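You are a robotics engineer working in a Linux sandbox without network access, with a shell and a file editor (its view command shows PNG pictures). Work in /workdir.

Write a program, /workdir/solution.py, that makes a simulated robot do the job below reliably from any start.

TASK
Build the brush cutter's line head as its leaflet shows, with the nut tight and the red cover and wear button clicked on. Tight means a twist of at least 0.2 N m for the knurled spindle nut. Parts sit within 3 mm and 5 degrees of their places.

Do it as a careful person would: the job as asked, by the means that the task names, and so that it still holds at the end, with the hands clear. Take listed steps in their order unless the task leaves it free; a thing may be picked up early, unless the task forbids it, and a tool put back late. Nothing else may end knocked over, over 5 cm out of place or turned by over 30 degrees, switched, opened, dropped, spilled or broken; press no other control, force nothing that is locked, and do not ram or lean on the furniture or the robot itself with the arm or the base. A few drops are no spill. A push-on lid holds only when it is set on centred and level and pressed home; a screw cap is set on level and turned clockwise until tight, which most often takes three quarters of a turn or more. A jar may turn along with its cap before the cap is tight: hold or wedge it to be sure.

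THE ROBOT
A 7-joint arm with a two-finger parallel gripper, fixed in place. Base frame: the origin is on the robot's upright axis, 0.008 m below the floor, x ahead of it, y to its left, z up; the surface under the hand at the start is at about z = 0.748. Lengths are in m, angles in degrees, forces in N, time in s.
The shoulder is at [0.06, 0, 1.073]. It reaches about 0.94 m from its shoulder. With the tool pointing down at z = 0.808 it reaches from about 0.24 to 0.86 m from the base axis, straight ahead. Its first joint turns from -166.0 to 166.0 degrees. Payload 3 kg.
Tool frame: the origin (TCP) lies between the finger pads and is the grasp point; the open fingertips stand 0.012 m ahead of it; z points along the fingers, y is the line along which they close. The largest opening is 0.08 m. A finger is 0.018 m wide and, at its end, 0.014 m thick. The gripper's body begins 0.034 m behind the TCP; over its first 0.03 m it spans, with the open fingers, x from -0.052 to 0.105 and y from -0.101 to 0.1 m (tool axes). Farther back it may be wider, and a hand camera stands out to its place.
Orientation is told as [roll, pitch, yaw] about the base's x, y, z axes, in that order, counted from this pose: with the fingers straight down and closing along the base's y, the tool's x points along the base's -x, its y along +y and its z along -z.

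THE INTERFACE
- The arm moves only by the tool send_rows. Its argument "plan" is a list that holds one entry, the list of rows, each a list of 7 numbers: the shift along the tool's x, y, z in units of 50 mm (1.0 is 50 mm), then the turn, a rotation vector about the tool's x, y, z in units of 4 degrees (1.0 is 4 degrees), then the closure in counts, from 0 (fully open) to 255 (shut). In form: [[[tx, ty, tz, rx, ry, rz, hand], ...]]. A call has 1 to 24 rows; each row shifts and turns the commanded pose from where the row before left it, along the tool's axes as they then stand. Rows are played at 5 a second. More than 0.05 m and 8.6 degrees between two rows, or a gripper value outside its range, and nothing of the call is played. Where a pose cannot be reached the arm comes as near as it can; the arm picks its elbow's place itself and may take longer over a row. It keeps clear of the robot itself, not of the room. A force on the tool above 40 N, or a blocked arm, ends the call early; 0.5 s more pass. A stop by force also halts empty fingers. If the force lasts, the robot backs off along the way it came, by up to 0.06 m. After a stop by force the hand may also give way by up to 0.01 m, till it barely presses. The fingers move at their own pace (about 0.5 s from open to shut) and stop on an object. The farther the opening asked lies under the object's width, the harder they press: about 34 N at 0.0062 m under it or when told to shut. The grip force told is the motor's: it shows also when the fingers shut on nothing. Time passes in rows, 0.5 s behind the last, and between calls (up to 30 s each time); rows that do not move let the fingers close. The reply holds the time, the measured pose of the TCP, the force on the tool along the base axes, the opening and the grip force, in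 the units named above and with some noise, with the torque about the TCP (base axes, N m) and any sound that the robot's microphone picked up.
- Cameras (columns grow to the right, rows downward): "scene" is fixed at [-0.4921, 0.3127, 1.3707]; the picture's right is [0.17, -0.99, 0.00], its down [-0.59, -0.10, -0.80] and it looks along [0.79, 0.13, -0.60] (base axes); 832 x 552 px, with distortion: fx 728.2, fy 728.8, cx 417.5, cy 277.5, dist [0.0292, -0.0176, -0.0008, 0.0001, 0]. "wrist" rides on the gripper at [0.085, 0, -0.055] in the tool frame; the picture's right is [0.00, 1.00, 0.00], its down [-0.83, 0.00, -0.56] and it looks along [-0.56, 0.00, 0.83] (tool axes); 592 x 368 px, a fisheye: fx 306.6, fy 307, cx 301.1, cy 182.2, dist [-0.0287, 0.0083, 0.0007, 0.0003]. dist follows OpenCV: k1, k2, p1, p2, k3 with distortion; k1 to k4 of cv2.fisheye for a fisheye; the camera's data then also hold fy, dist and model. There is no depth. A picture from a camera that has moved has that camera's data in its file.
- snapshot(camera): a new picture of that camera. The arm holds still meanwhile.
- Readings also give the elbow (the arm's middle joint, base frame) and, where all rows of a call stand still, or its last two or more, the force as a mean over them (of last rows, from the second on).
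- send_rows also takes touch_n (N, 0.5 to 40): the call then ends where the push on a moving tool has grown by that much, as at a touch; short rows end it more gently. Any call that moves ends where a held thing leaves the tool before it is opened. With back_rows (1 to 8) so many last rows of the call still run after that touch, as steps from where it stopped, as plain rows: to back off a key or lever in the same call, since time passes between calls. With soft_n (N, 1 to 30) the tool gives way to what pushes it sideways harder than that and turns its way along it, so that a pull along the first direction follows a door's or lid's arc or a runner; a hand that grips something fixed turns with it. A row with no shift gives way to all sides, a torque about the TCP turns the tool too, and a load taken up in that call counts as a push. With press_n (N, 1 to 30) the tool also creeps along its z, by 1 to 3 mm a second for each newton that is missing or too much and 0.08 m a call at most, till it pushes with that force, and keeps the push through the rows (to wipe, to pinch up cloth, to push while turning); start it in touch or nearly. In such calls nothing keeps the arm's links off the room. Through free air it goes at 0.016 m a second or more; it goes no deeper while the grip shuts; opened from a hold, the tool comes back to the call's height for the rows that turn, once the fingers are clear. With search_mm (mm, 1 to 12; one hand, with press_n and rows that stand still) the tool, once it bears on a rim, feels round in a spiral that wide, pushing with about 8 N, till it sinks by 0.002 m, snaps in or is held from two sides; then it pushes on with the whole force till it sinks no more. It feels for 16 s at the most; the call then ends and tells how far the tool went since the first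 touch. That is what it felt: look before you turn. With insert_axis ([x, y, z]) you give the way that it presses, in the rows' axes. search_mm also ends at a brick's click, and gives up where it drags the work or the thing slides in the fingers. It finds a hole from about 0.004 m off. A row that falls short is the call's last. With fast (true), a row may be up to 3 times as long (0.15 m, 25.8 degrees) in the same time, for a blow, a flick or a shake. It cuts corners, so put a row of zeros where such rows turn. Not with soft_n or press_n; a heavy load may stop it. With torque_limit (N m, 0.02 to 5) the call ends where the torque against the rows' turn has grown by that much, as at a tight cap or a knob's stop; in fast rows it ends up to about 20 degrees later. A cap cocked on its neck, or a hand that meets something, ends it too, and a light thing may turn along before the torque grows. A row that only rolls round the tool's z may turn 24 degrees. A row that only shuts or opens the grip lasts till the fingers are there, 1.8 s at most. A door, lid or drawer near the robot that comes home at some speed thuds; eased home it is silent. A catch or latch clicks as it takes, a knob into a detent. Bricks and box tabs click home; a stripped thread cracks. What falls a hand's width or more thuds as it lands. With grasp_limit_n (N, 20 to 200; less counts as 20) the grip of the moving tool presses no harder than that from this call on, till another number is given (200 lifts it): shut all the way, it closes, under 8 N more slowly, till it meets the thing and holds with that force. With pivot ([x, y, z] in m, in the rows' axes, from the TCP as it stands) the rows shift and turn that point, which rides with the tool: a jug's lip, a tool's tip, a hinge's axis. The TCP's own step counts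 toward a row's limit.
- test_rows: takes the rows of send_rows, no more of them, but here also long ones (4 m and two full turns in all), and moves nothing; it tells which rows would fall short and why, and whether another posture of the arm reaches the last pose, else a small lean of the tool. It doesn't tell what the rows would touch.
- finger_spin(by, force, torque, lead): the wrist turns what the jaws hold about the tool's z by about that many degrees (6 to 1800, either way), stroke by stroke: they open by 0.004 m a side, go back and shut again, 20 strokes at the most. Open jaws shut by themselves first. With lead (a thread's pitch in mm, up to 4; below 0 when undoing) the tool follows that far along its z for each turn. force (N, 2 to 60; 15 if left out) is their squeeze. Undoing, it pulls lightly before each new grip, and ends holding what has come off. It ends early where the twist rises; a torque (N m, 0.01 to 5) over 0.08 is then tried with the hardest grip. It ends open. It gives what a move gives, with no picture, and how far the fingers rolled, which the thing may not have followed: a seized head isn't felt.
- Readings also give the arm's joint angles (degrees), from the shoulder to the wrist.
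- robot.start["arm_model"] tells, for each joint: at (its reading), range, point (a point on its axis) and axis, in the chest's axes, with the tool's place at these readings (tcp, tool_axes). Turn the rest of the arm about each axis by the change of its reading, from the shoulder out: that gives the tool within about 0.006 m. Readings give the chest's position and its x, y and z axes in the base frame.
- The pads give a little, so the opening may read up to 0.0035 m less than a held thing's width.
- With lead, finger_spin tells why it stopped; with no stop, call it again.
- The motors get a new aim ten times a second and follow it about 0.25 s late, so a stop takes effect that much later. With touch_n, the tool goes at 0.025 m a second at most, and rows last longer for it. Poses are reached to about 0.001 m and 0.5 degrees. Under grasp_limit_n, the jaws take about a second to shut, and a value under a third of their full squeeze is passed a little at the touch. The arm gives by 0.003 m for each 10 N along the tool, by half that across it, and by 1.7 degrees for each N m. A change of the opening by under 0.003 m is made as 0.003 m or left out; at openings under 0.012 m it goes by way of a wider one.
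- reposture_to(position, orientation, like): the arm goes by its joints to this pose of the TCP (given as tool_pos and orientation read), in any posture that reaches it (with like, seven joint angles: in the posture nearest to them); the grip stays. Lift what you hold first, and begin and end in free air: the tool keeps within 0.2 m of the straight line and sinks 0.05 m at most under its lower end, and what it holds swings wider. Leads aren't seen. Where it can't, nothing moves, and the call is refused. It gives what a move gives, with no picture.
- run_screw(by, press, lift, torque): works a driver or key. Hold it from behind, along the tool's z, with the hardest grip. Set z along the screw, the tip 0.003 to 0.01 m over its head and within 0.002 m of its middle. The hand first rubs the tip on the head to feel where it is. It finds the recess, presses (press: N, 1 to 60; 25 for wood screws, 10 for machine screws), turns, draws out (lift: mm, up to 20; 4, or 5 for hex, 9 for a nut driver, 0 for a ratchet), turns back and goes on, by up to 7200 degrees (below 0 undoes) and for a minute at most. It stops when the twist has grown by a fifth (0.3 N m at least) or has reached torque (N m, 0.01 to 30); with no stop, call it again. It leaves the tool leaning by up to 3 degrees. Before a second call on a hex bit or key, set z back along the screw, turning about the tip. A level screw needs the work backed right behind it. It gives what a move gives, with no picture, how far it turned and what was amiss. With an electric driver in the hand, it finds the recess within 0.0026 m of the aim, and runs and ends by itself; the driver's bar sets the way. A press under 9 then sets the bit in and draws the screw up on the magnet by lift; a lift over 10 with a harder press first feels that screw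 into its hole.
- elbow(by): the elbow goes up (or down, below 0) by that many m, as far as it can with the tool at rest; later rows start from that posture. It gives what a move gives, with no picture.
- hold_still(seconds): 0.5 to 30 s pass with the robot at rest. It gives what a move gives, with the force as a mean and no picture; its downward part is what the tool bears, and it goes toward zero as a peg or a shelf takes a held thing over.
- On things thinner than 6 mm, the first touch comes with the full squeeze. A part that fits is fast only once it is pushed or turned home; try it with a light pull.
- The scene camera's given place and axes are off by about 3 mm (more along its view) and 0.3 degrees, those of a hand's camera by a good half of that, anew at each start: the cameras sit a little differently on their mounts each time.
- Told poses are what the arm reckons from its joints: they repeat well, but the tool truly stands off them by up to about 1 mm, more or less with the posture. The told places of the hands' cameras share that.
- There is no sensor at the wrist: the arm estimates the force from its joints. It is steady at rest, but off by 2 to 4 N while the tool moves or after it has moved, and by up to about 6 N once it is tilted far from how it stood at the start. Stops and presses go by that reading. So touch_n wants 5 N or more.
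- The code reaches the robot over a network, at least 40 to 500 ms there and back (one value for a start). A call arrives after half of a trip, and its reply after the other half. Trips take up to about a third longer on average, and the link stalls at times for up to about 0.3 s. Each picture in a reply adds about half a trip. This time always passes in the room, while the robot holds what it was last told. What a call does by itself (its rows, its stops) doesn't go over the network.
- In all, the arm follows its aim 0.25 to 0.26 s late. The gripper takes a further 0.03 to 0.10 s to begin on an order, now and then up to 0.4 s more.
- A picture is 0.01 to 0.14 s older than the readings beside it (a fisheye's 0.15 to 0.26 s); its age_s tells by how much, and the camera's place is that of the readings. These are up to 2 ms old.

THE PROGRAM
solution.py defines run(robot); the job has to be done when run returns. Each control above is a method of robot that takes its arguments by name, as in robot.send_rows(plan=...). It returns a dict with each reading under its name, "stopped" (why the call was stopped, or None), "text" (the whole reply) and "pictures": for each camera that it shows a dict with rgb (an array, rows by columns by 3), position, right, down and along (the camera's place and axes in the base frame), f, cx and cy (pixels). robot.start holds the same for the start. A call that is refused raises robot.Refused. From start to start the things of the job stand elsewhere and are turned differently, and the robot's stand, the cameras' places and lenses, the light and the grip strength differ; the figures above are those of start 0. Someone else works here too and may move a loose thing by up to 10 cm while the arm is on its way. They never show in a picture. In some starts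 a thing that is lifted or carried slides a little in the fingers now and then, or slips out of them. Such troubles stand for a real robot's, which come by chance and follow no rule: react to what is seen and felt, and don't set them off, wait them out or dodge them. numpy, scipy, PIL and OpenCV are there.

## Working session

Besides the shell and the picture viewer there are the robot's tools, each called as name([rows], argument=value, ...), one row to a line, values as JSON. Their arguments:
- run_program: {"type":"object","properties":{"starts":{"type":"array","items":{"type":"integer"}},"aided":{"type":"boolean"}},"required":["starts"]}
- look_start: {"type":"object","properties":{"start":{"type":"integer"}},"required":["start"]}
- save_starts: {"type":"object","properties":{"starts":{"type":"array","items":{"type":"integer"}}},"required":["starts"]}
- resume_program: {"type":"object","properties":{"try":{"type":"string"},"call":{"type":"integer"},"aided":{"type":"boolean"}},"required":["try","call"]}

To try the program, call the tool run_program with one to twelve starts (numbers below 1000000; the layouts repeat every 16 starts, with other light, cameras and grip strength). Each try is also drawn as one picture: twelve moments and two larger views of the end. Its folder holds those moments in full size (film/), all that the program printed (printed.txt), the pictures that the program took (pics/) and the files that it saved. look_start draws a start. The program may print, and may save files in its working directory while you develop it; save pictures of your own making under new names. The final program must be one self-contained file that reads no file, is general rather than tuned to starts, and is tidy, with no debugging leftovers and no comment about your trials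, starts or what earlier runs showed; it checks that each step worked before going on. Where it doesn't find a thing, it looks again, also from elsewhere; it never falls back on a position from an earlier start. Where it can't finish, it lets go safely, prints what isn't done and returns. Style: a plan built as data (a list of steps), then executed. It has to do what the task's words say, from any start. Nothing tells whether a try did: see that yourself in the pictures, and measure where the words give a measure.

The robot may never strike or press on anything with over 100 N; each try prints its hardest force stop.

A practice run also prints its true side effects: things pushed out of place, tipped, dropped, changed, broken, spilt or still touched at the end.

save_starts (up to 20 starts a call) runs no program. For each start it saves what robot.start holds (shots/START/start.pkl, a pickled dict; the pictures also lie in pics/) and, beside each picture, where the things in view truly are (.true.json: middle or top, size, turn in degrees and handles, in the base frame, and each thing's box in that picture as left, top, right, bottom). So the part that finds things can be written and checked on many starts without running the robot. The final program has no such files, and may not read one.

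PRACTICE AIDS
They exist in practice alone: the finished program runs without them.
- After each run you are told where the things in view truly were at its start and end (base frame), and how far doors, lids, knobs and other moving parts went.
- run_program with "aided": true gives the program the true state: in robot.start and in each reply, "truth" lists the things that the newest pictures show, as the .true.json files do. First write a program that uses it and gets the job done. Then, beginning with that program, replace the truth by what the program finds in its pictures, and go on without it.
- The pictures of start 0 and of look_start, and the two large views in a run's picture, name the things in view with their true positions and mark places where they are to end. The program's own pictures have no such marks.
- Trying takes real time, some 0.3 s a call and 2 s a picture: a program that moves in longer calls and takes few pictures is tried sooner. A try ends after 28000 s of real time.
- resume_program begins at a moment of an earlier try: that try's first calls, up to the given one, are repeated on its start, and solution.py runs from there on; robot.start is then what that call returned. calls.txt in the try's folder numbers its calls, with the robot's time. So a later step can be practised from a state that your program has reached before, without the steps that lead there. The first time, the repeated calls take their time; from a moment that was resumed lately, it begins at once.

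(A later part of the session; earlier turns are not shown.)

```bash
cd /workdir && ls && wc -l src/*.py && cat mk.sh lg.sh && cat dev/x20.py && cat dev/x7.py | head -120
```

```text
__pycache__
build.sh
dev
lg.sh
mk.sh
pics
runs
shots
solution.py
src
start0
   91 src/00_head.py
  129 src/10_shapes.py
   83 src/15_dims.py
  195 src/20_vision.py
  138 src/30_find.py
  202 src/40_arm.py
   90 src/50_room.py
  200 src/60_job.py
  322 src/70_hand.py
  263 src/80_fit.py
 1713 total
cd /workdir; cat src/*.py > dev/lib.py; cat dev/lib.py dev/spy.py "$@" > solution.py; python3 -m py_compile solution.py; python3 dev/names.py dev/lib.py all
# brief log of a run
sed -n '/^head/,$p' /workdir/runs/$1/log.txt | grep -v -E '^#[0-9]+ [0-9]+s  plan=[0-9]+ (touch_n=[0-9.]+ )?\[.* g [0-9.]+ [0-9]+( J \[[-0-9, ]+\])?( stopped in row [0-9]+: touch)?$' | grep -v -E '^#[0-9]+ (pic|test_rows.*every row is in reach)' | cut -c1-420
def run(robot):
    print([l[:150] for l in robot.start['text'].split('\n') if l.split(':')[0] not in ('joint angles','elbow','chest position','chest axes','ft_torque') and 'joints allow' not in l])
TN = dict(CUP='grass cup', PLATE='drive plate', HOUSING='spool housing', EYELET='line eyelet', SPRING='bump spring', SPOOL='wound line spool', KNOB='bump knob', NUT='knurled spindle nut', COVER='spool cover', BUTTON='wear button')
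def true_of(w, part, near):
    T = [t for t in (getattr(w.robot, 'truth', None) or []) if t['name'] == TN[shape_name(part.shape)]]
    return min(T, key=lambda t: length(np.array(t['centre']) * 1000 - near), default=None)
def hook(cls, name, after=None, before=None):
    f = getattr(cls, name)
    def g(s, *a, **k):
        if before: before(s, *a, **k)
        r = f(s, *a, **k)
        if after: after(s, r, *a, **k)
        return r
    setattr(cls, name, g)
def _slip(s, r, view):
    h = s.hold; m = h.part.shape.middle(s.arm.pose @ h.pose); t = true_of(s, h.part, m)
    note('  slip' if h.bias.any() else '  bias', view.picture['k'], '%.2f' % r[0], r[1], 'true', t and ((np.array(t['centre']) * 1000 - m) @ s.arm.pose.R).round(1), t and t['tilt'])
hook(Handler, 'slip_in', _slip)
hook(Handler, 'take', before=lambda s, p, g: note('TAKE', p.name, s.bench.head.local(s.bench.loose[p].p).round(), 'tilt %.0f lean %.0f twist %.0f w %.0f cost %.0f' % (s.bench.loose[p].tilt, g.lean, s.arm.twist(g.tool), g.width, g.cost)))
hook(Scout, 'examine', lambda s, r, p, pt: note('EXAMINE', p.name, s.robot.k, s.bench.head.local(pt).round(), '%.2f tilt %.0f' % (r[0], r[1].tilt)))
def _loc(s, p):
    if p not in s.bench.loose: note('SEARCH', p.name)
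hook(Scout, 'locate', before=_loc)
def _seat(s, r, f):
    seat = s.seat_of(f); F = FITS[-1]; pose = Pose(F['p'], F['R']); t = true_of(s, f.part, f.part.shape.middle(seat))
    note('INSPECT', f.part.name, '%.2f' % F['score'], seat.local(pose.p), round(wrap(pose.yaw - seat.yaw), 1), 'true', t and (seat.local(np.array(t['centre']) * 1000 - UP * f.part.shape.height / 2).round(1), t['tilt']))
hook(Fitter, 'look_on_seat', _seat)
def _around(s, r, pt):
    for t in s.robot.truth or []:
        if t['name'] in TN.values():
            c = np.array(t['centre']) * 1000
            if all(length(sh.middle(p) - c) > 5 for sh, p in s.bench.parts()): note('  UNKNOWN', t['name'], s.bench.head.local(c).round(), 'tilt', t['tilt'], 'pic', s.robot.k)
hook(Scout, 'chart_around', _around)
def _free(s):
    if s.hold and s.arm.gap < 2: note('DROP', s.hold.part.name, s.bench.head.local((s.arm.pose @ s.hold.pose).p).round())
hook(Fitter, 'free_hand', before=_free)
_print = print
def print(*a, **k):
    _print(*a, **k)
    if 'file' not in k: note('SAY', *a)
hook(Scout, 'measure_gear_head', lambda s, r: note('head', s.bench.head.p, round(s.bench.head.yaw, 1), s.mount))
_last = [None]
def _over(s, r, seat):
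    if _last[0] != s.robot.n: note('  over %.1f' % r, seat.local((s.arm.pose @ s.hold.pose).p)[:2])
    _last[0] = s.robot.n
hook(Fitter, 'height_over', _over)
hook(Fitter, 'greatest_twist', lambda s, r: note('  twist %.2f' % r))
_run = run
def run(robot):
    try: _run(Spy(robot))
    except Exception: note(traceback.format_exc()); print('CRASH')
    dump()
hook(Arm, 'take_posture', lambda s, r, y: note('UNWIND', s.joints))
```

```bash
cd /workdir && cat src/00_head.py src/40_arm.py
```

```text
"""Builds the brush cutter's line head on its gear head, in the leaflet's order.

Lengths are in mm and angles in degrees; the robot's metres are converted at the interface.
"""
from contextlib import suppress
from dataclasses import dataclass, replace
from itertools import islice, takewhile

import cv2
import numpy as np
from scipy import ndimage
from scipy.spatial import KDTree
from scipy.spatial.transform import Rotation

UP = np.array([0.0, 0.0, 1.0])
NO_POINTS = np.zeros((0, 3))


class Trouble(Exception):
    """A step did not go as it should."""


def turn(vector):
    """Rotation matrix of a rotation vector given in degrees."""
    return cv2.Rodrigues(np.radians(np.asarray(vector, float)))[0]


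def turn_of(matrix):
    """Rotation vector, in degrees, of a rotation matrix."""
    return Rotation.from_matrix(matrix).as_rotvec(degrees=True)


def wrap(angle, period=360.0):
    return (angle + period / 2) % period - period / 2


def heading(vector):
    return float(np.degrees(np.arctan2(vector[1], vector[0])))


def length(vector):
    return float(np.linalg.norm(vector))


def unit(vector):
    return vector / max(length(vector), 1e-9)


class Pose:
    """A rigid placement: rotation R and position p."""

    def __init__(self, p=(0, 0, 0), R=None):
        self.p = np.array(p, float)
        self.R = np.eye(3) if R is None else np.array(R, float)

    @staticmethod
    def upright(p, yaw=0.0):
        return Pose(p, turn(UP * yaw))

    def __matmul__(self, other):
        return Pose(self.apply(other.p), self.R @ other.R)

    def apply(self, points):
        return np.asarray(points, float) @ self.R.T + self.p

    def local(self, points):
        return (np.asarray(points, float) - self.p) @ self.R

    def inverse(self):
        return Pose(-self.p @ self.R, self.R.T)

    def shifted(self, shift):
        return Pose(self.p + shift, self.R)

    def nudged(self, step):
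        """Shifted by step[:3] and turned about its own origin by step[3:], both in the outer axes."""
        return Pose(self.p + step[:3], turn(step[3:]) @ self.R)

    @property
    def yaw(self):
        return heading(self.R[:, 0])

    @property
    def tilt(self):
        return float(np.degrees(np.arccos(np.clip(self.R[2, 2], -1, 1))))

    @property
    def tipped(self):
        return self.tilt > 30


# ---------------------------------------------------------------- the arm

FINGERS_DOWN = np.diag([-1.0, 1.0, -1.0])
FINGERTIP = 12.0
WIDEST = 80.0
CAMERA_AT = np.array([85.0, 0.0, -55.0])
CAMERA_ALONG = np.array([-0.56, 0.0, 0.828])
GIVE_PER_NEWTON = 0.33


def tool_axes(yaw, lean=0.0):
    """Fingers down with the camera facing along yaw; a lean swings the fingers that way too."""
    return turn(UP * yaw) @ turn((0, -lean, 0)) @ FINGERS_DOWN


def swing_and_yaw(axes):
    """Splits the tool's axes into a yaw and the level rotation vector that then leans it."""
    normal = np.cross(-UP, axes[:, 2])
    swing = unit(normal) * np.degrees(np.arctan2(length(normal), -axes[2, 2]))
    return swing, Pose(R=turn(-swing) @ axes @ FINGERS_DOWN).yaw


def lookout(yaw):
    """Joint angles that put the whole arm in one upright plane along yaw, with the hand high over the bench."""
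    return [float(yaw), -23, 0, 140, 0, 63, 0]


def fingers(gap):
    """The two fingers in the tool's frame."""
    return Shape([prism for side in (-1, 1) for prism in (
        Prism(-8, FINGERTIP + 0.5, hx=10, hy=8, y=side * (gap / 2 + 7.5)),
        Prism(-20, -8, hx=10, hy=10, y=side * (gap / 2 + 13)),
        Prism(-40, -20, hx=12, hy=16, y=side * (gap / 2 + 15)))], spacing=20)


def lattice(xs, ys, zs):
    return np.stack(np.meshgrid(xs, ys, zs), axis=-1).reshape(-1, 3)


HAND_BODY = np.vstack(
    [lattice(xs, np.linspace(-102, 102, 30), z) for xs, z in (((-16, -5, 5, 16), -35), ((-19, 19), (-50, -70, -95)))]
    + [lattice(x, (-16, -8, 0, 8, 16), z) for x, z in (((-30, -41), -46), (-52, (-46, -59, -72, -85)))]
    + [lattice(x, (-13, -4, 4, 13), z) for x, z in ((55, -78), (74, -69), (82, -61), (91, -53), (98, -62), (106, -73))]
    + [lattice((-25, 25), (-104, 104), -140)]
    + [(r * np.cos(a), r * np.sin(a), z) for r, z in ((47, -110), (55, -165), (70, -230)) for a in np.radians(range(0, 360, 15))])

WRIST_JOINT = np.vstack([lattice(x + 68 * np.cos(a), np.arange(-60, 136, 13), z + 68 * np.sin(a))
                         for x, z in ((0, 0), (-70, 15)) for a in np.radians(range(-180, 61, 12))])


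def hand_points(gap):
    """Points on the outside of fingers, gripper, camera and wrist, in the tool's frame."""
    profile = ((0, 12), (5, 12), (10, 12), (14, 12), (15, 4), (16, -5), (18, -12), (21, -18), (24, -24), (27, -30))
    return np.vstack([HAND_BODY] + [lattice((-9, -3, 3, 9), (gap / 2 + y, -gap / 2 - y), z) for y, z in profile])


class Arm:
    """Moves the tool between poses, and keeps track of both the commanded pose (aim) and the measured one."""

    def __init__(self, robot):
        self.robot = robot
        model = robot.start["arm_model"]
        joints, tcp, last_axis = 1000 * np.array(model["point"]), 1000 * np.array(model["tcp"]), np.array(model["axis"][6])
        self.shoulder = 1000 * np.array(robot.start["chest position"]) + joints[1]
        self.stretch = length(joints[3] - joints[1]) + length(joints[5] - joints[3])
        self.tool_length = float((tcp - joints[5]) @ last_axis)
        self.wrist_offset = length(np.cross(tcp - joints[5], last_axis))
        self.twist_range = (15 - model["range"][6][1], -15 - model["range"][6][0])
        self.clicked = False
        self.read(robot.start)
        self.aim, self.opening = self.pose, WIDEST

    def read(self, reply):
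        self.reply = reply
        axes = Rotation.from_euler("xyz", reply["orientation"], degrees=True).as_matrix() @ FINGERS_DOWN
        self.pose = Pose(1000 * np.array(reply["tool_pos"]), axes)
        self.gap, self.joints = 1000 * reply["finger_gap"], reply["joint angles"]
        self.force = np.array(reply.get("mean force", reply["force"]))
        self.clicked |= any("heard" in line and ("click" in line or "snap" in line) for line in reply["text"].splitlines())

    def outward(self, point):
        return heading(point - self.shoulder)

    def pose_at(self, joints):
        """The tool's pose with the joints at these angles."""
        model = self.robot.start["arm_model"]
        chain = Pose(1000 * np.array(self.robot.start["chest position"]))
        for point, axis, by in zip(1000 * np.array(model["point"]), np.array(model["axis"]), np.subtract(joints, model["at"])):
            chain = chain @ Pose(point, turn(by * axis)) @ Pose(-point)
        return chain @ Pose(1000 * np.array(model["tcp"]), np.transpose(model["tool_axes"]))

    def twist(self, pose):
        """The tool's yaw against the outward direction, which the last joint has to make up."""
        middle = np.mean(self.twist_range)
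        return wrap(swing_and_yaw(pose.R)[1] - self.outward(pose.p) - middle) + middle

    def wrist(self, pose):
        """The joint at the forearm's end, which stands off the tool's axis toward the shoulder and turns about its own y."""
        along = pose.R[:, 2]
        back = pose.p - self.tool_length * along
        axis = unit(np.cross(along, self.shoulder - back))
        forward = unit(np.cross(axis, UP))
        return Pose(back + self.wrist_offset * np.cross(axis, along), np.c_[forward, axis, np.cross(forward, axis)])

    def wrist_points(self, pose):
        """Points round that joint. It may sink as the elbow follows a sideways lean; at full stretch it has no such play."""
        wrist = self.wrist(pose)
        return wrist.apply(WRIST_JOINT) - UP * min(0.5 * wrist.tilt, 4 * max(self.spare_reach(pose), 0) - 23)

    def outline(self, poses, carried):
        """Points on what the tool carries and on the forearm's end, with the tool in each of the poses."""
        return np.vstack([pose.apply(carried) for pose in poses] + [self.wrist_points(pose) for pose in poses if pose.tilt < 175])

    def spare_reach(self, pose):
        return self.stretch - length(self.wrist(pose).p - self.shoulder)

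    def strain(self, pose):
        """By how many degrees the tool leans outward farther than the wrist bends without the elbow's help."""
        out = (pose.p - self.shoulder)[:2]
        return max(np.degrees(np.arcsin(pose.R[:2, 2] @ out / length(out))) - (length(out) - 270) / 8, 0)

    def reaches(self, pose, strain=0.0):
        return (self.spare_reach(pose) > 0.5 and self.strain(pose) <= strain
                and self.twist_range[0] <= self.twist(pose) <= self.twist_range[1])

    def between(self, start, end, step):
        """Poses on the straight way from start to end, each within a row of the one before."""
        (swing0, yaw0), (swing1, _) = swing_and_yaw(start.R), swing_and_yaw(end.R)
        yaw_by = self.twist(end) - self.twist(start) + wrap(self.outward(end.p) - self.outward(start.p))
        count = int(np.ceil(max(length(end.p - start.p) / step, np.hypot(yaw_by, length(swing1 - swing0)) / 7.5, 1)))
        return [Pose(start.p + t * (end.p - start.p), turn(swing0 + t * (swing1 - swing0)) @ tool_axes(yaw0 + t * yaw_by))
                for t in np.arange(1, count + 1) / count]

    def rows(self, poses):
        steps = [a.inverse() @ b for a, b in zip([self.aim, *poses], poses)]
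        closure = round(255 * (1 - self.opening / WIDEST))
        return [[*(step.p / 50).tolist(), *(turn_of(step.R) / 4).tolist(), closure] for step in steps]

    def way(self, stations, step):
        return [pose for a, b in zip([self.aim, *stations], stations) for pose in self.between(a, b, step)]

    def can_follow(self, *stations):
        """Asks the robot whether its joints allow the way through these poses."""
        poses = self.way(stations, 60)
        return "fall short" not in self.robot.test_rows(plan=[self.rows(poses[::-1 - len(poses) // 24][::-1])])["text"]

    def play(self, poses, **options):
        """Sends the poses as rows. Returns why the robot stopped early, or None."""
        for first in range(0, len(poses), 24):
            batch = poses[first:first + 24]
            self.read(self.robot.send_rows(plan=[self.rows(batch)], **options))
            self.aim, stopped = batch[-1], self.reply["stopped"]
            if stopped or "press_n" in options:
                self.recover_aim()
            if stopped and "left the tool" in stopped:
                raise Trouble("it slipped out of the fingers")
            if stopped:
                return stopped
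        return None

    def recover_aim(self):
        """Works out the commanded pose after a call that changed it by itself."""
        if "now the measured one" in self.reply["text"]:
            self.aim = self.pose
            return
        near = length((self.aim.p - self.pose.p)[:2]) < 1.2
        level = self.pose.p[2] - GIVE_PER_NEWTON * max(self.force[2] - 2, 0)
        aligned = length(turn_of(self.aim.R.T @ self.pose.R)) < 2
        self.aim = Pose([*(self.aim if near else self.pose).p[:2], level], (self.aim if aligned else self.pose).R)

    def move(self, *stations, step=45.0):
        """Moves through free air by way of the given poses. Returns whether it got there."""
        poses = self.way(stations, step)
        stopped = self.play(poses + poses[-1:])
        miss = np.r_[self.pose.p - self.aim.p, turn_of(self.pose.R @ self.aim.R.T)]
        self.aim = self.aim.nudged(miss * (0.3 if length(miss) < 1.5 else 1))
        if stopped:
            raise Trouble("the arm met something on its way")
        return length(miss) < 3

    def feel(self, shift, force=6.0, step=1.5):
        """Moves straight until the tool meets something. Returns whether it did."""
        poses = self.between(self.aim, self.aim.shifted(shift), step)
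        return bool(self.play(poses[:-24], touch_n=force) or self.play(poses[-24:], touch_n=force))

    def roll(self, angle, step=24.0):
        """Turns the tool about its own axis, clockwise as seen along the fingers."""
        count = int(np.ceil(abs(angle) / step))
        if self.play([self.aim @ Pose(R=turn(UP * angle * k / count)) for k in range(1, count + 1)]):
            raise Trouble("the hand was stopped as it turned")

    def take_posture(self, joints):
        pose = self.pose_at(joints)
        orientation = Rotation.from_matrix(pose.R @ FINGERS_DOWN).as_euler("xyz", degrees=True)
        self.read(self.robot.reposture_to(position=(pose.p / 1000).tolist(), orientation=orientation.tolist(), like=joints))
        self.aim = self.pose

    def open_to(self, opening):
        self.opening = float(np.clip(opening, 0, WIDEST))
        self.play([self.aim])
```

```bash
cd /workdir && cat src/70_hand.py
```

```text
# ---------------------------------------------------------------- taking and carrying

HOVER = 55.0
CARRYING_HEIGHT = 44.0
MOST_STRAIN = 12.0
LEANS = (0, -12, 12, -22, 22, -30, 30, -38, 38, -48)
FARTHEST_LEANS = (33, -48)


@dataclass
class Grasp:
    """A tool pose in which the fingers, coming down with that opening, shut on something that wide.

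    `askew` is the angle by which the pads miss being parallel to the faces that they meet. The middle between
    them stays `short` of the thing's and lies `aside` of it.
    """
    tool: Pose
    width: float
    lean: float = 0.0
    askew: float = 0.0
    short: float = 0.0
    aside: float = 0.0
    opening: float = WIDEST
    cost: float = np.inf

    def drawn_back(self, short):
        return replace(self, tool=self.tool.shifted(-short * unit(self.tool.R[:, 2] * (1, 1, 0))), short=short)

    def moved_aside(self, share):
        """The grasp off centre by that share of what the open fingers allow; one of them then pushes the thing to the other."""
        aside = share * ((WIDEST - self.width) / 2 - 1.5)
        return replace(self, tool=self.tool @ Pose((0, aside, 0)), aside=abs(aside))


def grasps(part, pose, lean, rise=0.0, from_foot=None, yaw_step=10):
    """The ways to shut the fingers on the part as it lies, with the tool at that lean and that much higher than usual.

    A tipped part is taken at its middle, or else that far from its foot.
    """
    shape, a = part.shape, np.radians(abs(lean))
    over_tips = FINGERTIP * np.cos(a) + 9 * np.sin(a) + rise
    if not pose.tipped and shape is HOUSING:
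        return [Grasp(pose @ Pose.upright((0, 0, 0), side + by) @ Pose((0, 47.2, part.tips + over_tips), tool_axes(yaw, lean)), part.width, lean)
                for side in (0, 180) for by in range(-45, 46, 15) for yaw in (0, 180)]
    if not pose.tipped:
        frame, corners = pose @ Pose(UP * (part.tips + over_tips)), shape is EYELET
    else:
        point = pose.apply((from_foot or shape.height / 2) * UP)
        point[2] = max(point[2] + 3, shape.lowest(pose) + 1.5 + over_tips)
        frame, corners = Pose.upright(point, heading(pose.R[:, 2])), pose.tilt < 165
    outline, options = frame.local(pose.apply(shape.rims)), []
    for yaw in range(0, 360, yaw_step):
        axes = tool_axes(yaw, lean)
        width = np.ptp(outline @ axes[:, 1]) if corners or pose.tipped else part.width
        options.append(Grasp(frame @ Pose(R=axes), width, lean, corners * abs(wrap(yaw, 90))))
    return options


def leaning_grasps(part, pose, leans, rise, shares, yaw_step=10):
    return (grasp.moved_aside(share) for lean in leans for grasp in grasps(part, pose, lean, rise, yaw_step=yaw_step)
            for share in shares if grasp.width < WIDEST - 3)


def righted(part, pose, grasp):
    """The part's axes once the tool that holds it has swung over to lean the other way.

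    An upturned button needs the widest swing, since it stays on its edge only if it is set down nearly plumb.
    """
    swing = 87 if is_upturned_button(part, pose) else np.ptp(FARTHEST_LEANS)
    return turn(grasp.tool.R[:, 1] * np.sign(grasp.lean) * swing) @ pose.R


def is_upturned_button(part, pose):
    return part.shape is BUTTON and pose.tilt > 165


def righting_grasps(part, pose):
    """Grasps from which one swing turns a tipped part a good deal toward upright."""
    return [grasp.drawn_back(4 * is_upturned_button(part, pose)) for lean in FARTHEST_LEANS for grasp in grasps(part, pose, lean, from_foot=17.5)
            if not grasp.askew and Pose(R=righted(part, pose, grasp)).tilt < max(pose.tilt - 60, 25)]


def squared(pose, tool):
    """The pose of a standing part with flat sides once the pads have turned it parallel to themselves."""
    return Pose(pose.p, turn(UP * wrap(heading(tool.R[:, 1]) - pose.yaw, 90)) @ pose.R)


def settled(part, pose):
    """How a part comes to rest when it is let go in that pose."""
    shape, axes = part.shape, pose.R
    tilt = min((Pose(R=turn(lie)).tilt for lie in (STANDING, *part.lies)), key=lambda tilt: abs(tilt - pose.tilt))
    hinge = unit(np.cross(UP, axes[:, 2]))
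    return shape.resting(np.array([*shape.middle(pose)[:2], shape.lowest(pose)]), turn(hinge * (tilt - pose.tilt)) @ axes)


def ranked(options):
    """The options that are possible at all, the cheapest first."""
    return sorted((option for option in options if np.isfinite(option.cost)), key=lambda option: option.cost)


def least_cost(options):
    return options[0].cost if options else np.inf


@dataclass
class Hold:
    """A part in the fingers, with its pose in the tool's frame and the offset at which the camera sees it there."""
    part: Part
    pose: Pose
    bias: np.ndarray


class Handler(Scout):
    """Picks parts up, keeps track of how they sit in the fingers, and puts them down."""

    def __init__(self, robot):
        super().__init__(robot)
        self.hold = None
        self.failed_grasps = []

    def rated(self, grasp, without=None, plays=(16, 10, 6)):
        """The grasp with its best opening and its cost, which is infinite where the hand cannot come down to it."""
        arm, tool, options = self.arm, grasp.tool, [replace(grasp, cost=np.inf)]
        way = [tool, tool.shifted(20 * UP), self.within_reach(tool.shifted(HOVER * UP))]
        if all(arm.reaches(pose, MOST_STRAIN) for pose in way) and arm.wrist_points(tool)[:, 2].min() > self.bench.level + 10:
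            failures = sum(length(tool.p - other.p) < 15 and length(tool.R - other.R) < 0.6 for other in self.failed_grasps)
            effort = abs(arm.twist(tool)) / 10 + 3 * arm.strain(tool) + abs(grasp.lean)
            risk = 2 * grasp.askew + 5 * grasp.short + 2 * grasp.aside + 60 * failures
            for play in plays:
                opening = min(grasp.width + 2 * grasp.aside + play, WIDEST)
                room = self.room_along(way, hand_points(opening), without)
                cost = effort + risk + 2 * max(0, 15 - room) + 8 * max(0, 5 - room) + 1.2 * (plays[0] - play)
                options.append(replace(grasp, opening=opening, cost=cost if room > 2 and failures < 2 else np.inf))
                if room > 15 or room < -4:
                    break
        return min(options, key=lambda option: option.cost)

    def seatings(self, part, held, seat):
        """Tool poses, at hovering height over the seat, from which the part held that way can go down on it."""
        tools = [seat.shifted(HOVER * UP) @ Pose.upright((0, 0, 0), yaw) @ held.inverse() for yaw in range(0, 360, 180 if part.shape.keyed else 10)]
        return ranked(self.rated(Grasp(tool, part.width), part, plays=(6,)) for tool in tools)

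    def useful_grasps(self, part, pose, seat):
        """Grasps with which a standing part can be fitted, or a tipped one can be turned toward upright."""
        if pose.tipped:
            return ranked(self.rated(grasp, part) for grasp in righting_grasps(part, pose))
        options = ranked(self.rated(grasp, part) for grasp in grasps(part, pose, 0) if abs(grasp.width - part.width) < 1 and pose.tilt < 3)
        for grasp in options if part.shape.keyed else ():
            grasp.cost += 2 * least_cost(self.seatings(part, grasp.tool.inverse() @ pose, seat))
        return ranked(options)

    def first_in_reach(self, options):
        return next((grasp for grasp in options[:12] if self.arm.can_follow(grasp.tool.shifted(20 * UP), grasp.tool)), None)

    def any_grasp(self, part, pose):
        """The best grasp of the plainest kind that the hand can get to."""
        for shares in ((0,), (-1, -0.5, 0.5, 1)):
            for options in (leaning_grasps(part, pose, LEANS, 0, shares), leaning_grasps(part, pose, LEANS, 4, shares),
                            self.stretched_grasps(part, pose, shares)):
                grasp = self.first_in_reach(ranked(self.rated(grasp, part) for grasp in options))
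                if grasp:
                    return grasp
        raise Trouble("the fingers cannot get at it")

    def stretched_grasps(self, part, pose, shares):
        """Grasps at the arm's full stretch, in which only the pads' front edges get at the part."""
        has_brim = part.shape in (SPOOL, COVER)
        rise = -0.5 if has_brim or pose.tipped else max(0.5 - part.tips, -3.5)
        for grasp in leaning_grasps(part, pose, range(-30, -44, -2), rise, shares, yaw_step=3):
            if -25 < self.arm.spare_reach(grasp.tool) < 25:
                options = map(grasp.drawn_back, np.arange(0, 10 + grasp.width / 5, 0.5))
                yield from islice((option for option in options if self.arm.reaches(option.tool)), 1)

    def fetch(self, part, seat):
        """Takes the part as its fitting needs; if it cannot be taken so, it is first moved or stood up."""
        for _ in range(8):
            pose = self.locate(part)
            grasp = not pose.tipped and self.first_in_reach(self.useful_grasps(part, pose, seat))
            if not grasp:
                self.lay_ready(part, seat)
            elif self.take(part, grasp):
                return
        raise Trouble("it could not be taken the right way")

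    def lay_ready(self, part, seat):
        """Moves the part to a free spot; a tipped one is turned toward upright on the way, if it can be."""
        pose = self.bench.loose[part]
        righting = pose.tipped and self.first_in_reach(self.useful_grasps(part, pose, seat))
        if self.take(part, righting or self.any_grasp(part, pose)):
            self.put_down(righted(part, pose, righting) if righting else settled(part, pose).R, seat)

    def take(self, part, grasp):
        """Shuts the fingers on the part. Returns False if a look shows that the grasp has to be planned anew."""
        arm, bench, shape = self.arm, self.bench, part.shape
        planned = bench.loose[part]
        arm.opening = grasp.opening
        self.failed_grasps.append(grasp.tool)
        self.travel(self.within_reach(grasp.tool.shifted(HOVER * UP)))
        self.failed_grasps.pop()
        turns = range(-30, 31, 6) if planned.tipped else range(-90, 90, 6)
        score, pose = fit_near(shape, planned, [self.snapshot(bench.screens(part))], grid(8, 0.5), ON_BENCH, turns)
        bench.loose[part], bench.last_seen[part] = pose, planned.p
        if part.margin(score, pose) < 0:
            del bench.loose[part]
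            return False
        if length(pose.p - planned.p) > 4 or length(turn_of(pose.R @ planned.R.T)) > 10:
            return False
        tool = pose @ planned.inverse() @ grasp.tool
        clear = pose.apply(shape.rims)[:, 2].max() + FINGERTIP + 8 - tool.p[2]
        self.failed_grasps.append(tool)
        if arm.move(tool.shifted(clear * UP)):
            arm.feel(-clear * UP, force=8, step=3)
        if length(arm.pose.p - tool.p) > 2.5:
            raise Trouble("the fingers did not get round it")
        arm.open_to(0)
        if abs(arm.gap - grasp.width) > (11 if pose.tipped or grasp.askew else 2.5) or arm.gap < 2:
            raise Trouble("the fingers did not get hold of it")
        del bench.loose[part]
        held = arm.pose.inverse() @ (squared(pose, arm.pose) if grasp.askew and not pose.tipped else pose)
        if shape is not HOUSING:
            held.p[1] -= shape.middle(held)[1]
        self.hold, self.load = Hold(part, held, np.zeros(6)), held.apply(shape.rims[::4])
        score, self.hold.bias = self.slip_in(self.snapshot(bench.screens()))
        if shape is EYELET and not pose.tipped and part.margin(score, pose) < 0:
            self.let_go(grasp.opening, HOVER)
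            return False
        self.failed_grasps.clear()
        return True

    def slip_in(self, view):
        """How well the picture shows the held part, and how far from where it should be, as a nudge in the tool's axes."""
        tool, held, shape = self.arm.pose, self.hold.pose, self.hold.part.shape
        pose = sweep(shape, [tool @ held], [view], stacked(grid(0.7, 0.35), np.arange(-12, 2, 0.3)), 1.0)[1]
        pose = refine(shape, pose, [view], (0.1, 1, 3, FIXED, 0.3, FIXED), tool.R)
        seen = tool.inverse() @ pose
        return match(shape, pose, [view]), np.r_[seen.p - held.p, turn_of(seen.R @ held.R.T)] - self.hold.bias

    def check_hold(self):
        """Looks whether the part has slid in the fingers, and allows for it."""
        slip = self.slip_in(self.snapshot())[1]
        if abs(slip[2]) > 1.2:
            self.hold.pose = self.hold.pose.nudged(slip)

    def clearest_bend(self, start, end, radius):
        """The place by way of which a thing gets from start to end with the least beneath it."""
        bends = np.vstack([self.bench.inner_places(), (start + end) / 2])
        tracks = np.concatenate([np.linspace(start, bends, 25), np.linspace(bends, end, 25)])
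        tracks[..., 2] = self.bench.level + 3
        room = self.bench.distances(tracks.reshape(-1, 3)).reshape(tracks.shape[:2]) - radius
        strides = np.linalg.norm(np.diff(tracks, axis=0), axis=2)
        return bends[(strides * (1 + 5 * np.clip(1 - room[1:] / 25, 0, 1.5))).sum(axis=0).argmin()]

    def carry(self, target):
        """Takes the held part to the target: low over the free bench at first, and up only near the gear head."""
        arm, bench, held, shape = self.arm, self.bench, self.hold.pose, self.hold.part.shape
        body = np.vstack([hand_points(arm.gap), self.load])
        first, last = (tool.shifted(UP * (bench.level + CARRYING_HEIGHT - shape.lowest(tool @ held))) for tool in (arm.aim, target))
        start, end = (shape.middle(tool @ held) for tool in (first, last))
        bend = last.shifted((self.clearest_bend(start, end, shape.radius) - end) * (1, 1, 0))
        wanted = min(4, self.room_along([first], body) - 1)

        def is_clear(tool):
            off_spindle = length((shape.middle(tool @ held) - bench.head.p)[:2]) - shape.radius
            return arm.reaches(tool, MOST_STRAIN) and self.room_along([tool], body) > wanted and (off_spindle > 65 or length(end - bench.head.p) > 100)

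        if first.p[2] > arm.aim.p[2] and wanted > 0:
            arm.move(self.within_reach(first), step=12)
            if arm.play(list(takewhile(is_clear, arm.way([bend, last], 22)))):
                raise Trouble("the arm met something on its way")
        self.travel(target)

    def free_spots(self, part):
        """Places in easy reach and away from the gear head where there is room to put the part down; the best first."""
        bench, spots = self.bench, self.bench.inner_places()
        spots = spots[np.linalg.norm(spots - bench.head.p, axis=1) > 165]
        room = bench.distances(spots + 3 * UP) - part.shape.radius
        reach = np.linalg.norm((spots - self.arm.shoulder)[:, :2], axis=1)
        cost = 3 * np.maximum(45 - room, 0) + np.maximum(np.abs(reach - 570) - 110, 0) + np.linalg.norm(spots - self.arm.pose.p, axis=1) / 20
        return [spots[i] for i in np.argsort(cost)[:60] if room[i] > 8]

    def put_down(self, axes, seat=None):
        """Puts the held part on a free spot, tilted as the axes say; with a seat, so that it can be taken usefully."""
        arm, part = self.arm, self.hold.part
        shape, to_tool = part.shape, self.hold.pose.inverse()
        for spot in self.free_spots(part):
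            poses = [shape.resting(spot, turn(UP * yaw) @ axes) for yaw in range(0, 360, 20)]
            options = ranked(self.rated(Grasp(pose @ to_tool, arm.gap)) for pose in poses)
            for option in options if seat and (shape is EYELET or axes[2, 2] < 0.8) else ():
                option.cost += least_cost(self.useful_grasps(part, settled(part, option.tool @ self.hold.pose), seat))
            release = self.first_in_reach(ranked(options))
            if release:
                break
        else:
            raise Trouble("there is no room to put it down")
        pose = release.tool @ self.hold.pose
        self.carry(release.tool.shifted(CARRYING_HEIGHT * UP))
        self.lower_to(release.tool)
        self.let_go(release.opening, 30)
        self.bench.loose[part] = settled(part, pose)

    def lower_to(self, tool):
        """Lowers the held part until it meets the bench, which it should with the tool in about that pose."""
        arm = self.arm
        for force in (6, 8, 10):
            if not arm.feel(min(tool.p[2] + 14 - arm.aim.p[2], 0) * UP, force, step=4):
                arm.feel((tool.p[2] - 5 - arm.aim.p[2]) * UP, force - 1, step=1)
            if arm.pose.p[2] < tool.p[2] + 8:
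                return
        self.failed_grasps.append(tool)
        raise Trouble("the hand is held up over the bench")

    def forget_hold(self):
        if self.hold:
            self.bench.last_seen[self.hold.part] = self.hold.part.shape.middle(self.arm.pose @ self.hold.pose)
        self.hold, self.load = None, NO_POINTS

    def let_go(self, opening, rise):
        self.forget_hold()
        self.arm.open_to(opening)
        self.arm.move(self.within_reach(self.arm.aim.shifted(rise * UP)), step=15)
```

```bash
cd /workdir && cat src/80_fit.py
```

```text
# ---------------------------------------------------------------- fitting

THREAD_PITCH = 1.25
STROKE = 240.0
STROKE_END = -100.0
TIGHT = 0.2
MOST_MISFIT = 2.9


@dataclass(frozen=True)
class Fitting:
    """One picture of the leaflet: a part, and the height of its foot over the bench once it is fitted.

    The part first meets the work with its foot at `entry`. In the fingers it may stop up to `slack` over
    its seat; `fasten`, if any, then brings it home. An eyelet's seat lies `aside` of the spindle.
    """
    part: Part
    height: float
    entry: float
    slack: float
    fasten: object = None
    aside: float = 0.0


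def misfit(part, pose, seat):
    """How far the part's rims are from their places, on average."""
    return np.linalg.norm(pose.apply(part.shape.rims) - seat.apply(part.shape.rims), axis=1).mean()


class Fitter(Handler):
    """Puts the parts on the gear head."""

    def seat_of(self, fitting):
        """The eyelets' seats go with the housing, which has some play on the spindle."""
        bench = self.bench
        base = bench.fitted.get(SPOOL_HOUSING, bench.head) if fitting.aside else bench.head
        return Pose([*base.apply((fitting.aside, 0, 0))[:2], bench.level + fitting.height], base.R)

    def keep_in_reach(self, fitting):
        """Moves the part aside if, by its turn, the growing line head would make it hard to take."""
        for _ in range(4):
            if self.would_be_blocked(fitting):
                self.lay_ready(fitting.part, self.seat_of(fitting))

    def would_be_blocked(self, fitting):
        bench, pose, fitted = self.bench, self.locate(fitting.part), self.bench.fitted
        bench.fitted = {earlier.part: self.seat_of(earlier) for earlier in LEAFLET_ORDER[:LEAFLET_ORDER.index(fitting)]}
        cost = least_cost(self.useful_grasps(fitting.part, pose, self.seat_of(fitting)))
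        bench.fitted = fitted
        return cost > 45

    def fit(self, fitting):
        """Brings the part to its seat, unless a mishap has left it there; then fastens it and looks whether it sits right."""
        part, seat = fitting.part, self.seat_of(fitting)
        if not self.is_left_on_seat(fitting, seat):
            self.fetch(part, seat)
            self.set_on(fitting, seat)
        elif fitting.fasten:
            grasp = min(grasps(part, self.bench.loose[part], 0), key=lambda grasp: abs(self.arm.twist(grasp.tool)))
            if not self.take(part, replace(grasp, opening=part.width + 8)):
                raise Trouble("it has moved")
        if fitting.fasten:
            fitting.fasten(self, seat)
        self.let_go(part.width + 7, 45)
        self.check(fitting)

    def is_left_on_seat(self, fitting, seat):
        last_seen = self.bench.last_seen.get(fitting.part)
        pose = last_seen is not None and length((last_seen - seat.p)[:2]) < 25 and self.look_on_seat(fitting)
        return pose and misfit(fitting.part, pose, seat) < (fitting.slack if fitting.fasten else MOST_MISFIT)

    def height_over(self, seat):
        return (self.arm.pose @ self.hold.pose).p[2] - seat.p[2]

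    def over_seat(self, seat, height):
        options = self.seatings(self.hold.part, self.hold.pose, seat)
        if not options:
            raise Trouble("it sits in the fingers so that it cannot be fitted")
        return options[0].tool.shifted((height - HOVER) * UP)

    def set_on(self, fitting, seat):
        """Lowers the held part on its seat. While it lands on a rim, it is dabbed on at the likeliest place that is left."""
        arm, lead = self.arm, fitting.entry - fitting.height
        self.carry(self.over_seat(seat, lead + 14))
        self.check_hold()
        seated, places = self.over_seat(seat, 0), grid(3, 0.15)
        chances, height = (2 + (places ** 2).sum(axis=1)) ** -3.0, lead + 2.5
        arm.clicked = False
        for _ in range(40):
            place = places[chances.argmax()]
            arm.move(seated.shifted(place + (height + 1.5) * UP))
            arm.feel(-(height + 5.5) * UP)
            height = self.height_over(seat)
            if height < fitting.slack:
                return
            for tried, certainty in (((arm.pose @ self.hold.pose).p - seat.p, 0.9), (place, 0.5)):
                chances *= 1 - certainty * np.exp(-((places - tried)[:, :2] ** 2).sum(axis=1) / 0.25)
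        raise Trouble("it does not go down on its seat")

    def screw_down(self, seat):
        """Starts the nut on its thread, then runs it down, stroke by stroke, until the wrist feels that it is tight."""
        arm, to_go = self.arm, max(self.height_over(seat), 0)
        strokes = int(np.ceil(to_go / THREAD_PITCH * 360 / STROKE))
        level, lowest = arm.pose.p[2] - 0.8, arm.pose.p[2] - to_go
        axis = (arm.pose @ self.hold.pose).p[:2]
        arm.roll(max(arm.twist(arm.aim) - STROKE_END, 1), step=12)
        self.forget_hold()
        for stroke in range(strokes + 6):
            arm.open_to(SPINDLE_NUT.width + 7)
            arm.roll(arm.twist(arm.aim) - STROKE_END - STROKE)
            arm.move(Pose([*axis, max(level, lowest)], tool_axes(arm.outward(seat.p) + STROKE_END + STROKE)))
            tight = stroke >= strokes and self.greatest_twist() > TIGHT
            self.grip_nut()
            arm.roll(arm.twist(arm.aim) - STROKE_END)
            if tight:
                return
            level -= THREAD_PITCH * STROKE / 360
        raise Trouble("it does not get tight")

    def grip_nut(self):
        self.arm.open_to(0)
        if abs(self.arm.gap - SPINDLE_NUT.width) > 2.5:
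            raise Trouble("it has come off the stud")

    def greatest_twist(self):
        """Turns slowly, first with open fingers and then gripping. Returns the most twist that gripping added, in N m."""
        arm, twists = self.arm, []
        for count in range(34):
            if count == 12:
                self.grip_nut()
            arm.roll(2)
            twists.append(arm.reply["ft_torque"][2])
        return np.convolve(twists[12:], np.ones(4) / 4, "valid").max() - np.mean(twists[2:12])

    def press_home(self, seat):
        """Presses straight down until the part has clicked."""
        arm = self.arm
        for _ in range(3):
            arm.play([arm.aim] * 15, press_n=30)
            arm.move(arm.pose)
            if arm.clicked:
                return
        raise Trouble("it does not click")

    def push_home(self, seat):
        """Lets go of the button and presses it in with the shut fingers."""
        arm = self.arm
        self.let_go(WEAR_BUTTON.width + 8, 22)
        arm.open_to(0)
        arm.feel(-20 * UP)
        self.press_home(seat)
        arm.move(arm.aim.shifted(10 * UP))

    def look_on_seat(self, fitting):
        """Looks from two sides for the part on or over its seat. Returns its pose, or None."""
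        bench, part, seat = self.bench, fitting.part, self.seat_of(fitting)
        self.arm.opening = WIDEST
        views = [self.look_at(part.shape.middle(seat), 150, yaw, bench.screens(part)) for yaw in (45, -45)]
        shifts = stacked(grid(3, 0.5), np.arange(-2, fitting.entry - fitting.height + 2))
        score, pose = fit_near(part.shape, seat, views, shifts, LEVEL, range(-12, 13, 2))
        bench.fitted.pop(part, None)
        bench.loose.pop(part, None)
        if part.margin(score, pose) > 0:
            bench.loose[part] = pose
        return bench.loose.get(part)

    def check(self, fitting, most_misfit=MOST_MISFIT):
        """Makes sure that the part is seen to sit on its seat."""
        seat, pose = self.seat_of(fitting), self.look_on_seat(fitting)
        if not pose:
            raise Trouble("it is not to be seen on its seat")
        if misfit(fitting.part, pose, seat) > most_misfit:
            raise Trouble("it does not sit right")
        self.bench.fitted[fitting.part] = self.bench.loose.pop(fitting.part)

    def free_hand(self):
        """Lets the fingers come to rest, puts down what they still hold, and lifts them clear."""
        arm, hold = self.arm, self.hold
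        arm.play([arm.aim] * 2)
        if hold and arm.opening == 0 and arm.gap > 2:
            try:
                arm.move(self.within_reach(arm.aim.shifted(45 * UP)), step=10)
                self.put_down(settled(hold.part, arm.pose @ hold.pose).R)
                return
            except Trouble as trouble:
                print(f"Putting down the {hold.part.name}: {trouble}.")
            if self.hold and arm.gap > 2:
                arm.feel((self.bench.level - arm.aim.p[2]) * UP, step=4)
        self.let_go(arm.gap + 6, 45)


# ---------------------------------------------------------------- the plan

@dataclass(frozen=True)
class Step:
    words: str
    action: object
    arguments: tuple = ()
    tries: int = 2
    needed: bool = True


LEAFLET_ORDER = [
    Fitting(GRASS_CUP, height=50, entry=81, slack=1.7),
    Fitting(DRIVE_PLATE, height=53, entry=81, slack=10),
    Fitting(SPOOL_HOUSING, height=64.5, entry=81, slack=2.5),
    Fitting(SPINDLE_NUT, height=69, entry=101, slack=8.7, fasten=Fitter.screw_down),
    Fitting(FIRST_EYELET, height=80.5, entry=101, slack=5, aside=-44.25),
    Fitting(SECOND_EYELET, height=80.5, entry=101, slack=5, aside=44.25),
    Fitting(BUMP_SPRING, height=84, entry=101, slack=2.5),
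    Fitting(LINE_SPOOL, height=69, entry=107, slack=3),
    Fitting(BUMP_KNOB, height=97, entry=107, slack=3),
    Fitting(SPOOL_COVER, height=95, entry=125, slack=4.5, fasten=Fitter.press_home),
    Fitting(WEAR_BUTTON, height=119, entry=125, slack=4.5, fasten=Fitter.push_home),
]
FIND_PARTS = Step("find the parts", Fitter.survey)
FREE_HAND = Step("take the hand clear", Fitter.free_hand, needed=False)


def build_plan():
    fits = [Step(f"fit the {fitting.part.name}", Fitter.fit, (fitting,), tries=7) for fitting in LEAFLET_ORDER]
    precautions = [Step(f"keep the {fitting.part.name} in reach", Fitter.keep_in_reach, (fitting,), tries=3, needed=False)
                   for fitting in LEAFLET_ORDER]
    return [
        Step("straighten the arm", Fitter.face_ahead, needed=False),
        Step("find the gear head", Fitter.sight_gear_head),
        Step("measure the gear head", Fitter.measure_gear_head),
        FIND_PARTS,
        *fits[:2],
        *precautions[3:],
        *fits[2:4],
        Step("check the housing under the tight nut", Fitter.check, (LEAFLET_ORDER[2], HOUSING.radius * np.radians(5))),
        *fits[4:],
        FREE_HAND,
    ]


def attempt(fitter, step):
    """Tries the step once. Returns whether it worked."""
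    try:
        step.action(fitter, *step.arguments)
        return True
    except (Trouble, fitter.robot.Refused) as trouble:
        print(f"Trying to {step.words}: {trouble}.")
        return False


def carry_out(fitter, step):
    """Does the step, starting it over after a mishap. Returns whether the plan can go on."""
    for count in range(step.tries):
        if count and count % 2 == 0:
            attempt(fitter, FIND_PARTS)
        if attempt(fitter, step):
            return True
        attempt(fitter, FREE_HAND)
    return not step.needed


def run(robot):
    fitter, plan = Fitter(robot), build_plan()
    while plan and carry_out(fitter, plan[0]):
        plan.pop(0)
    print(f"Not done: {', '.join(step.words for step in plan if step.needed)}." if plan else "The line head is built.")
```

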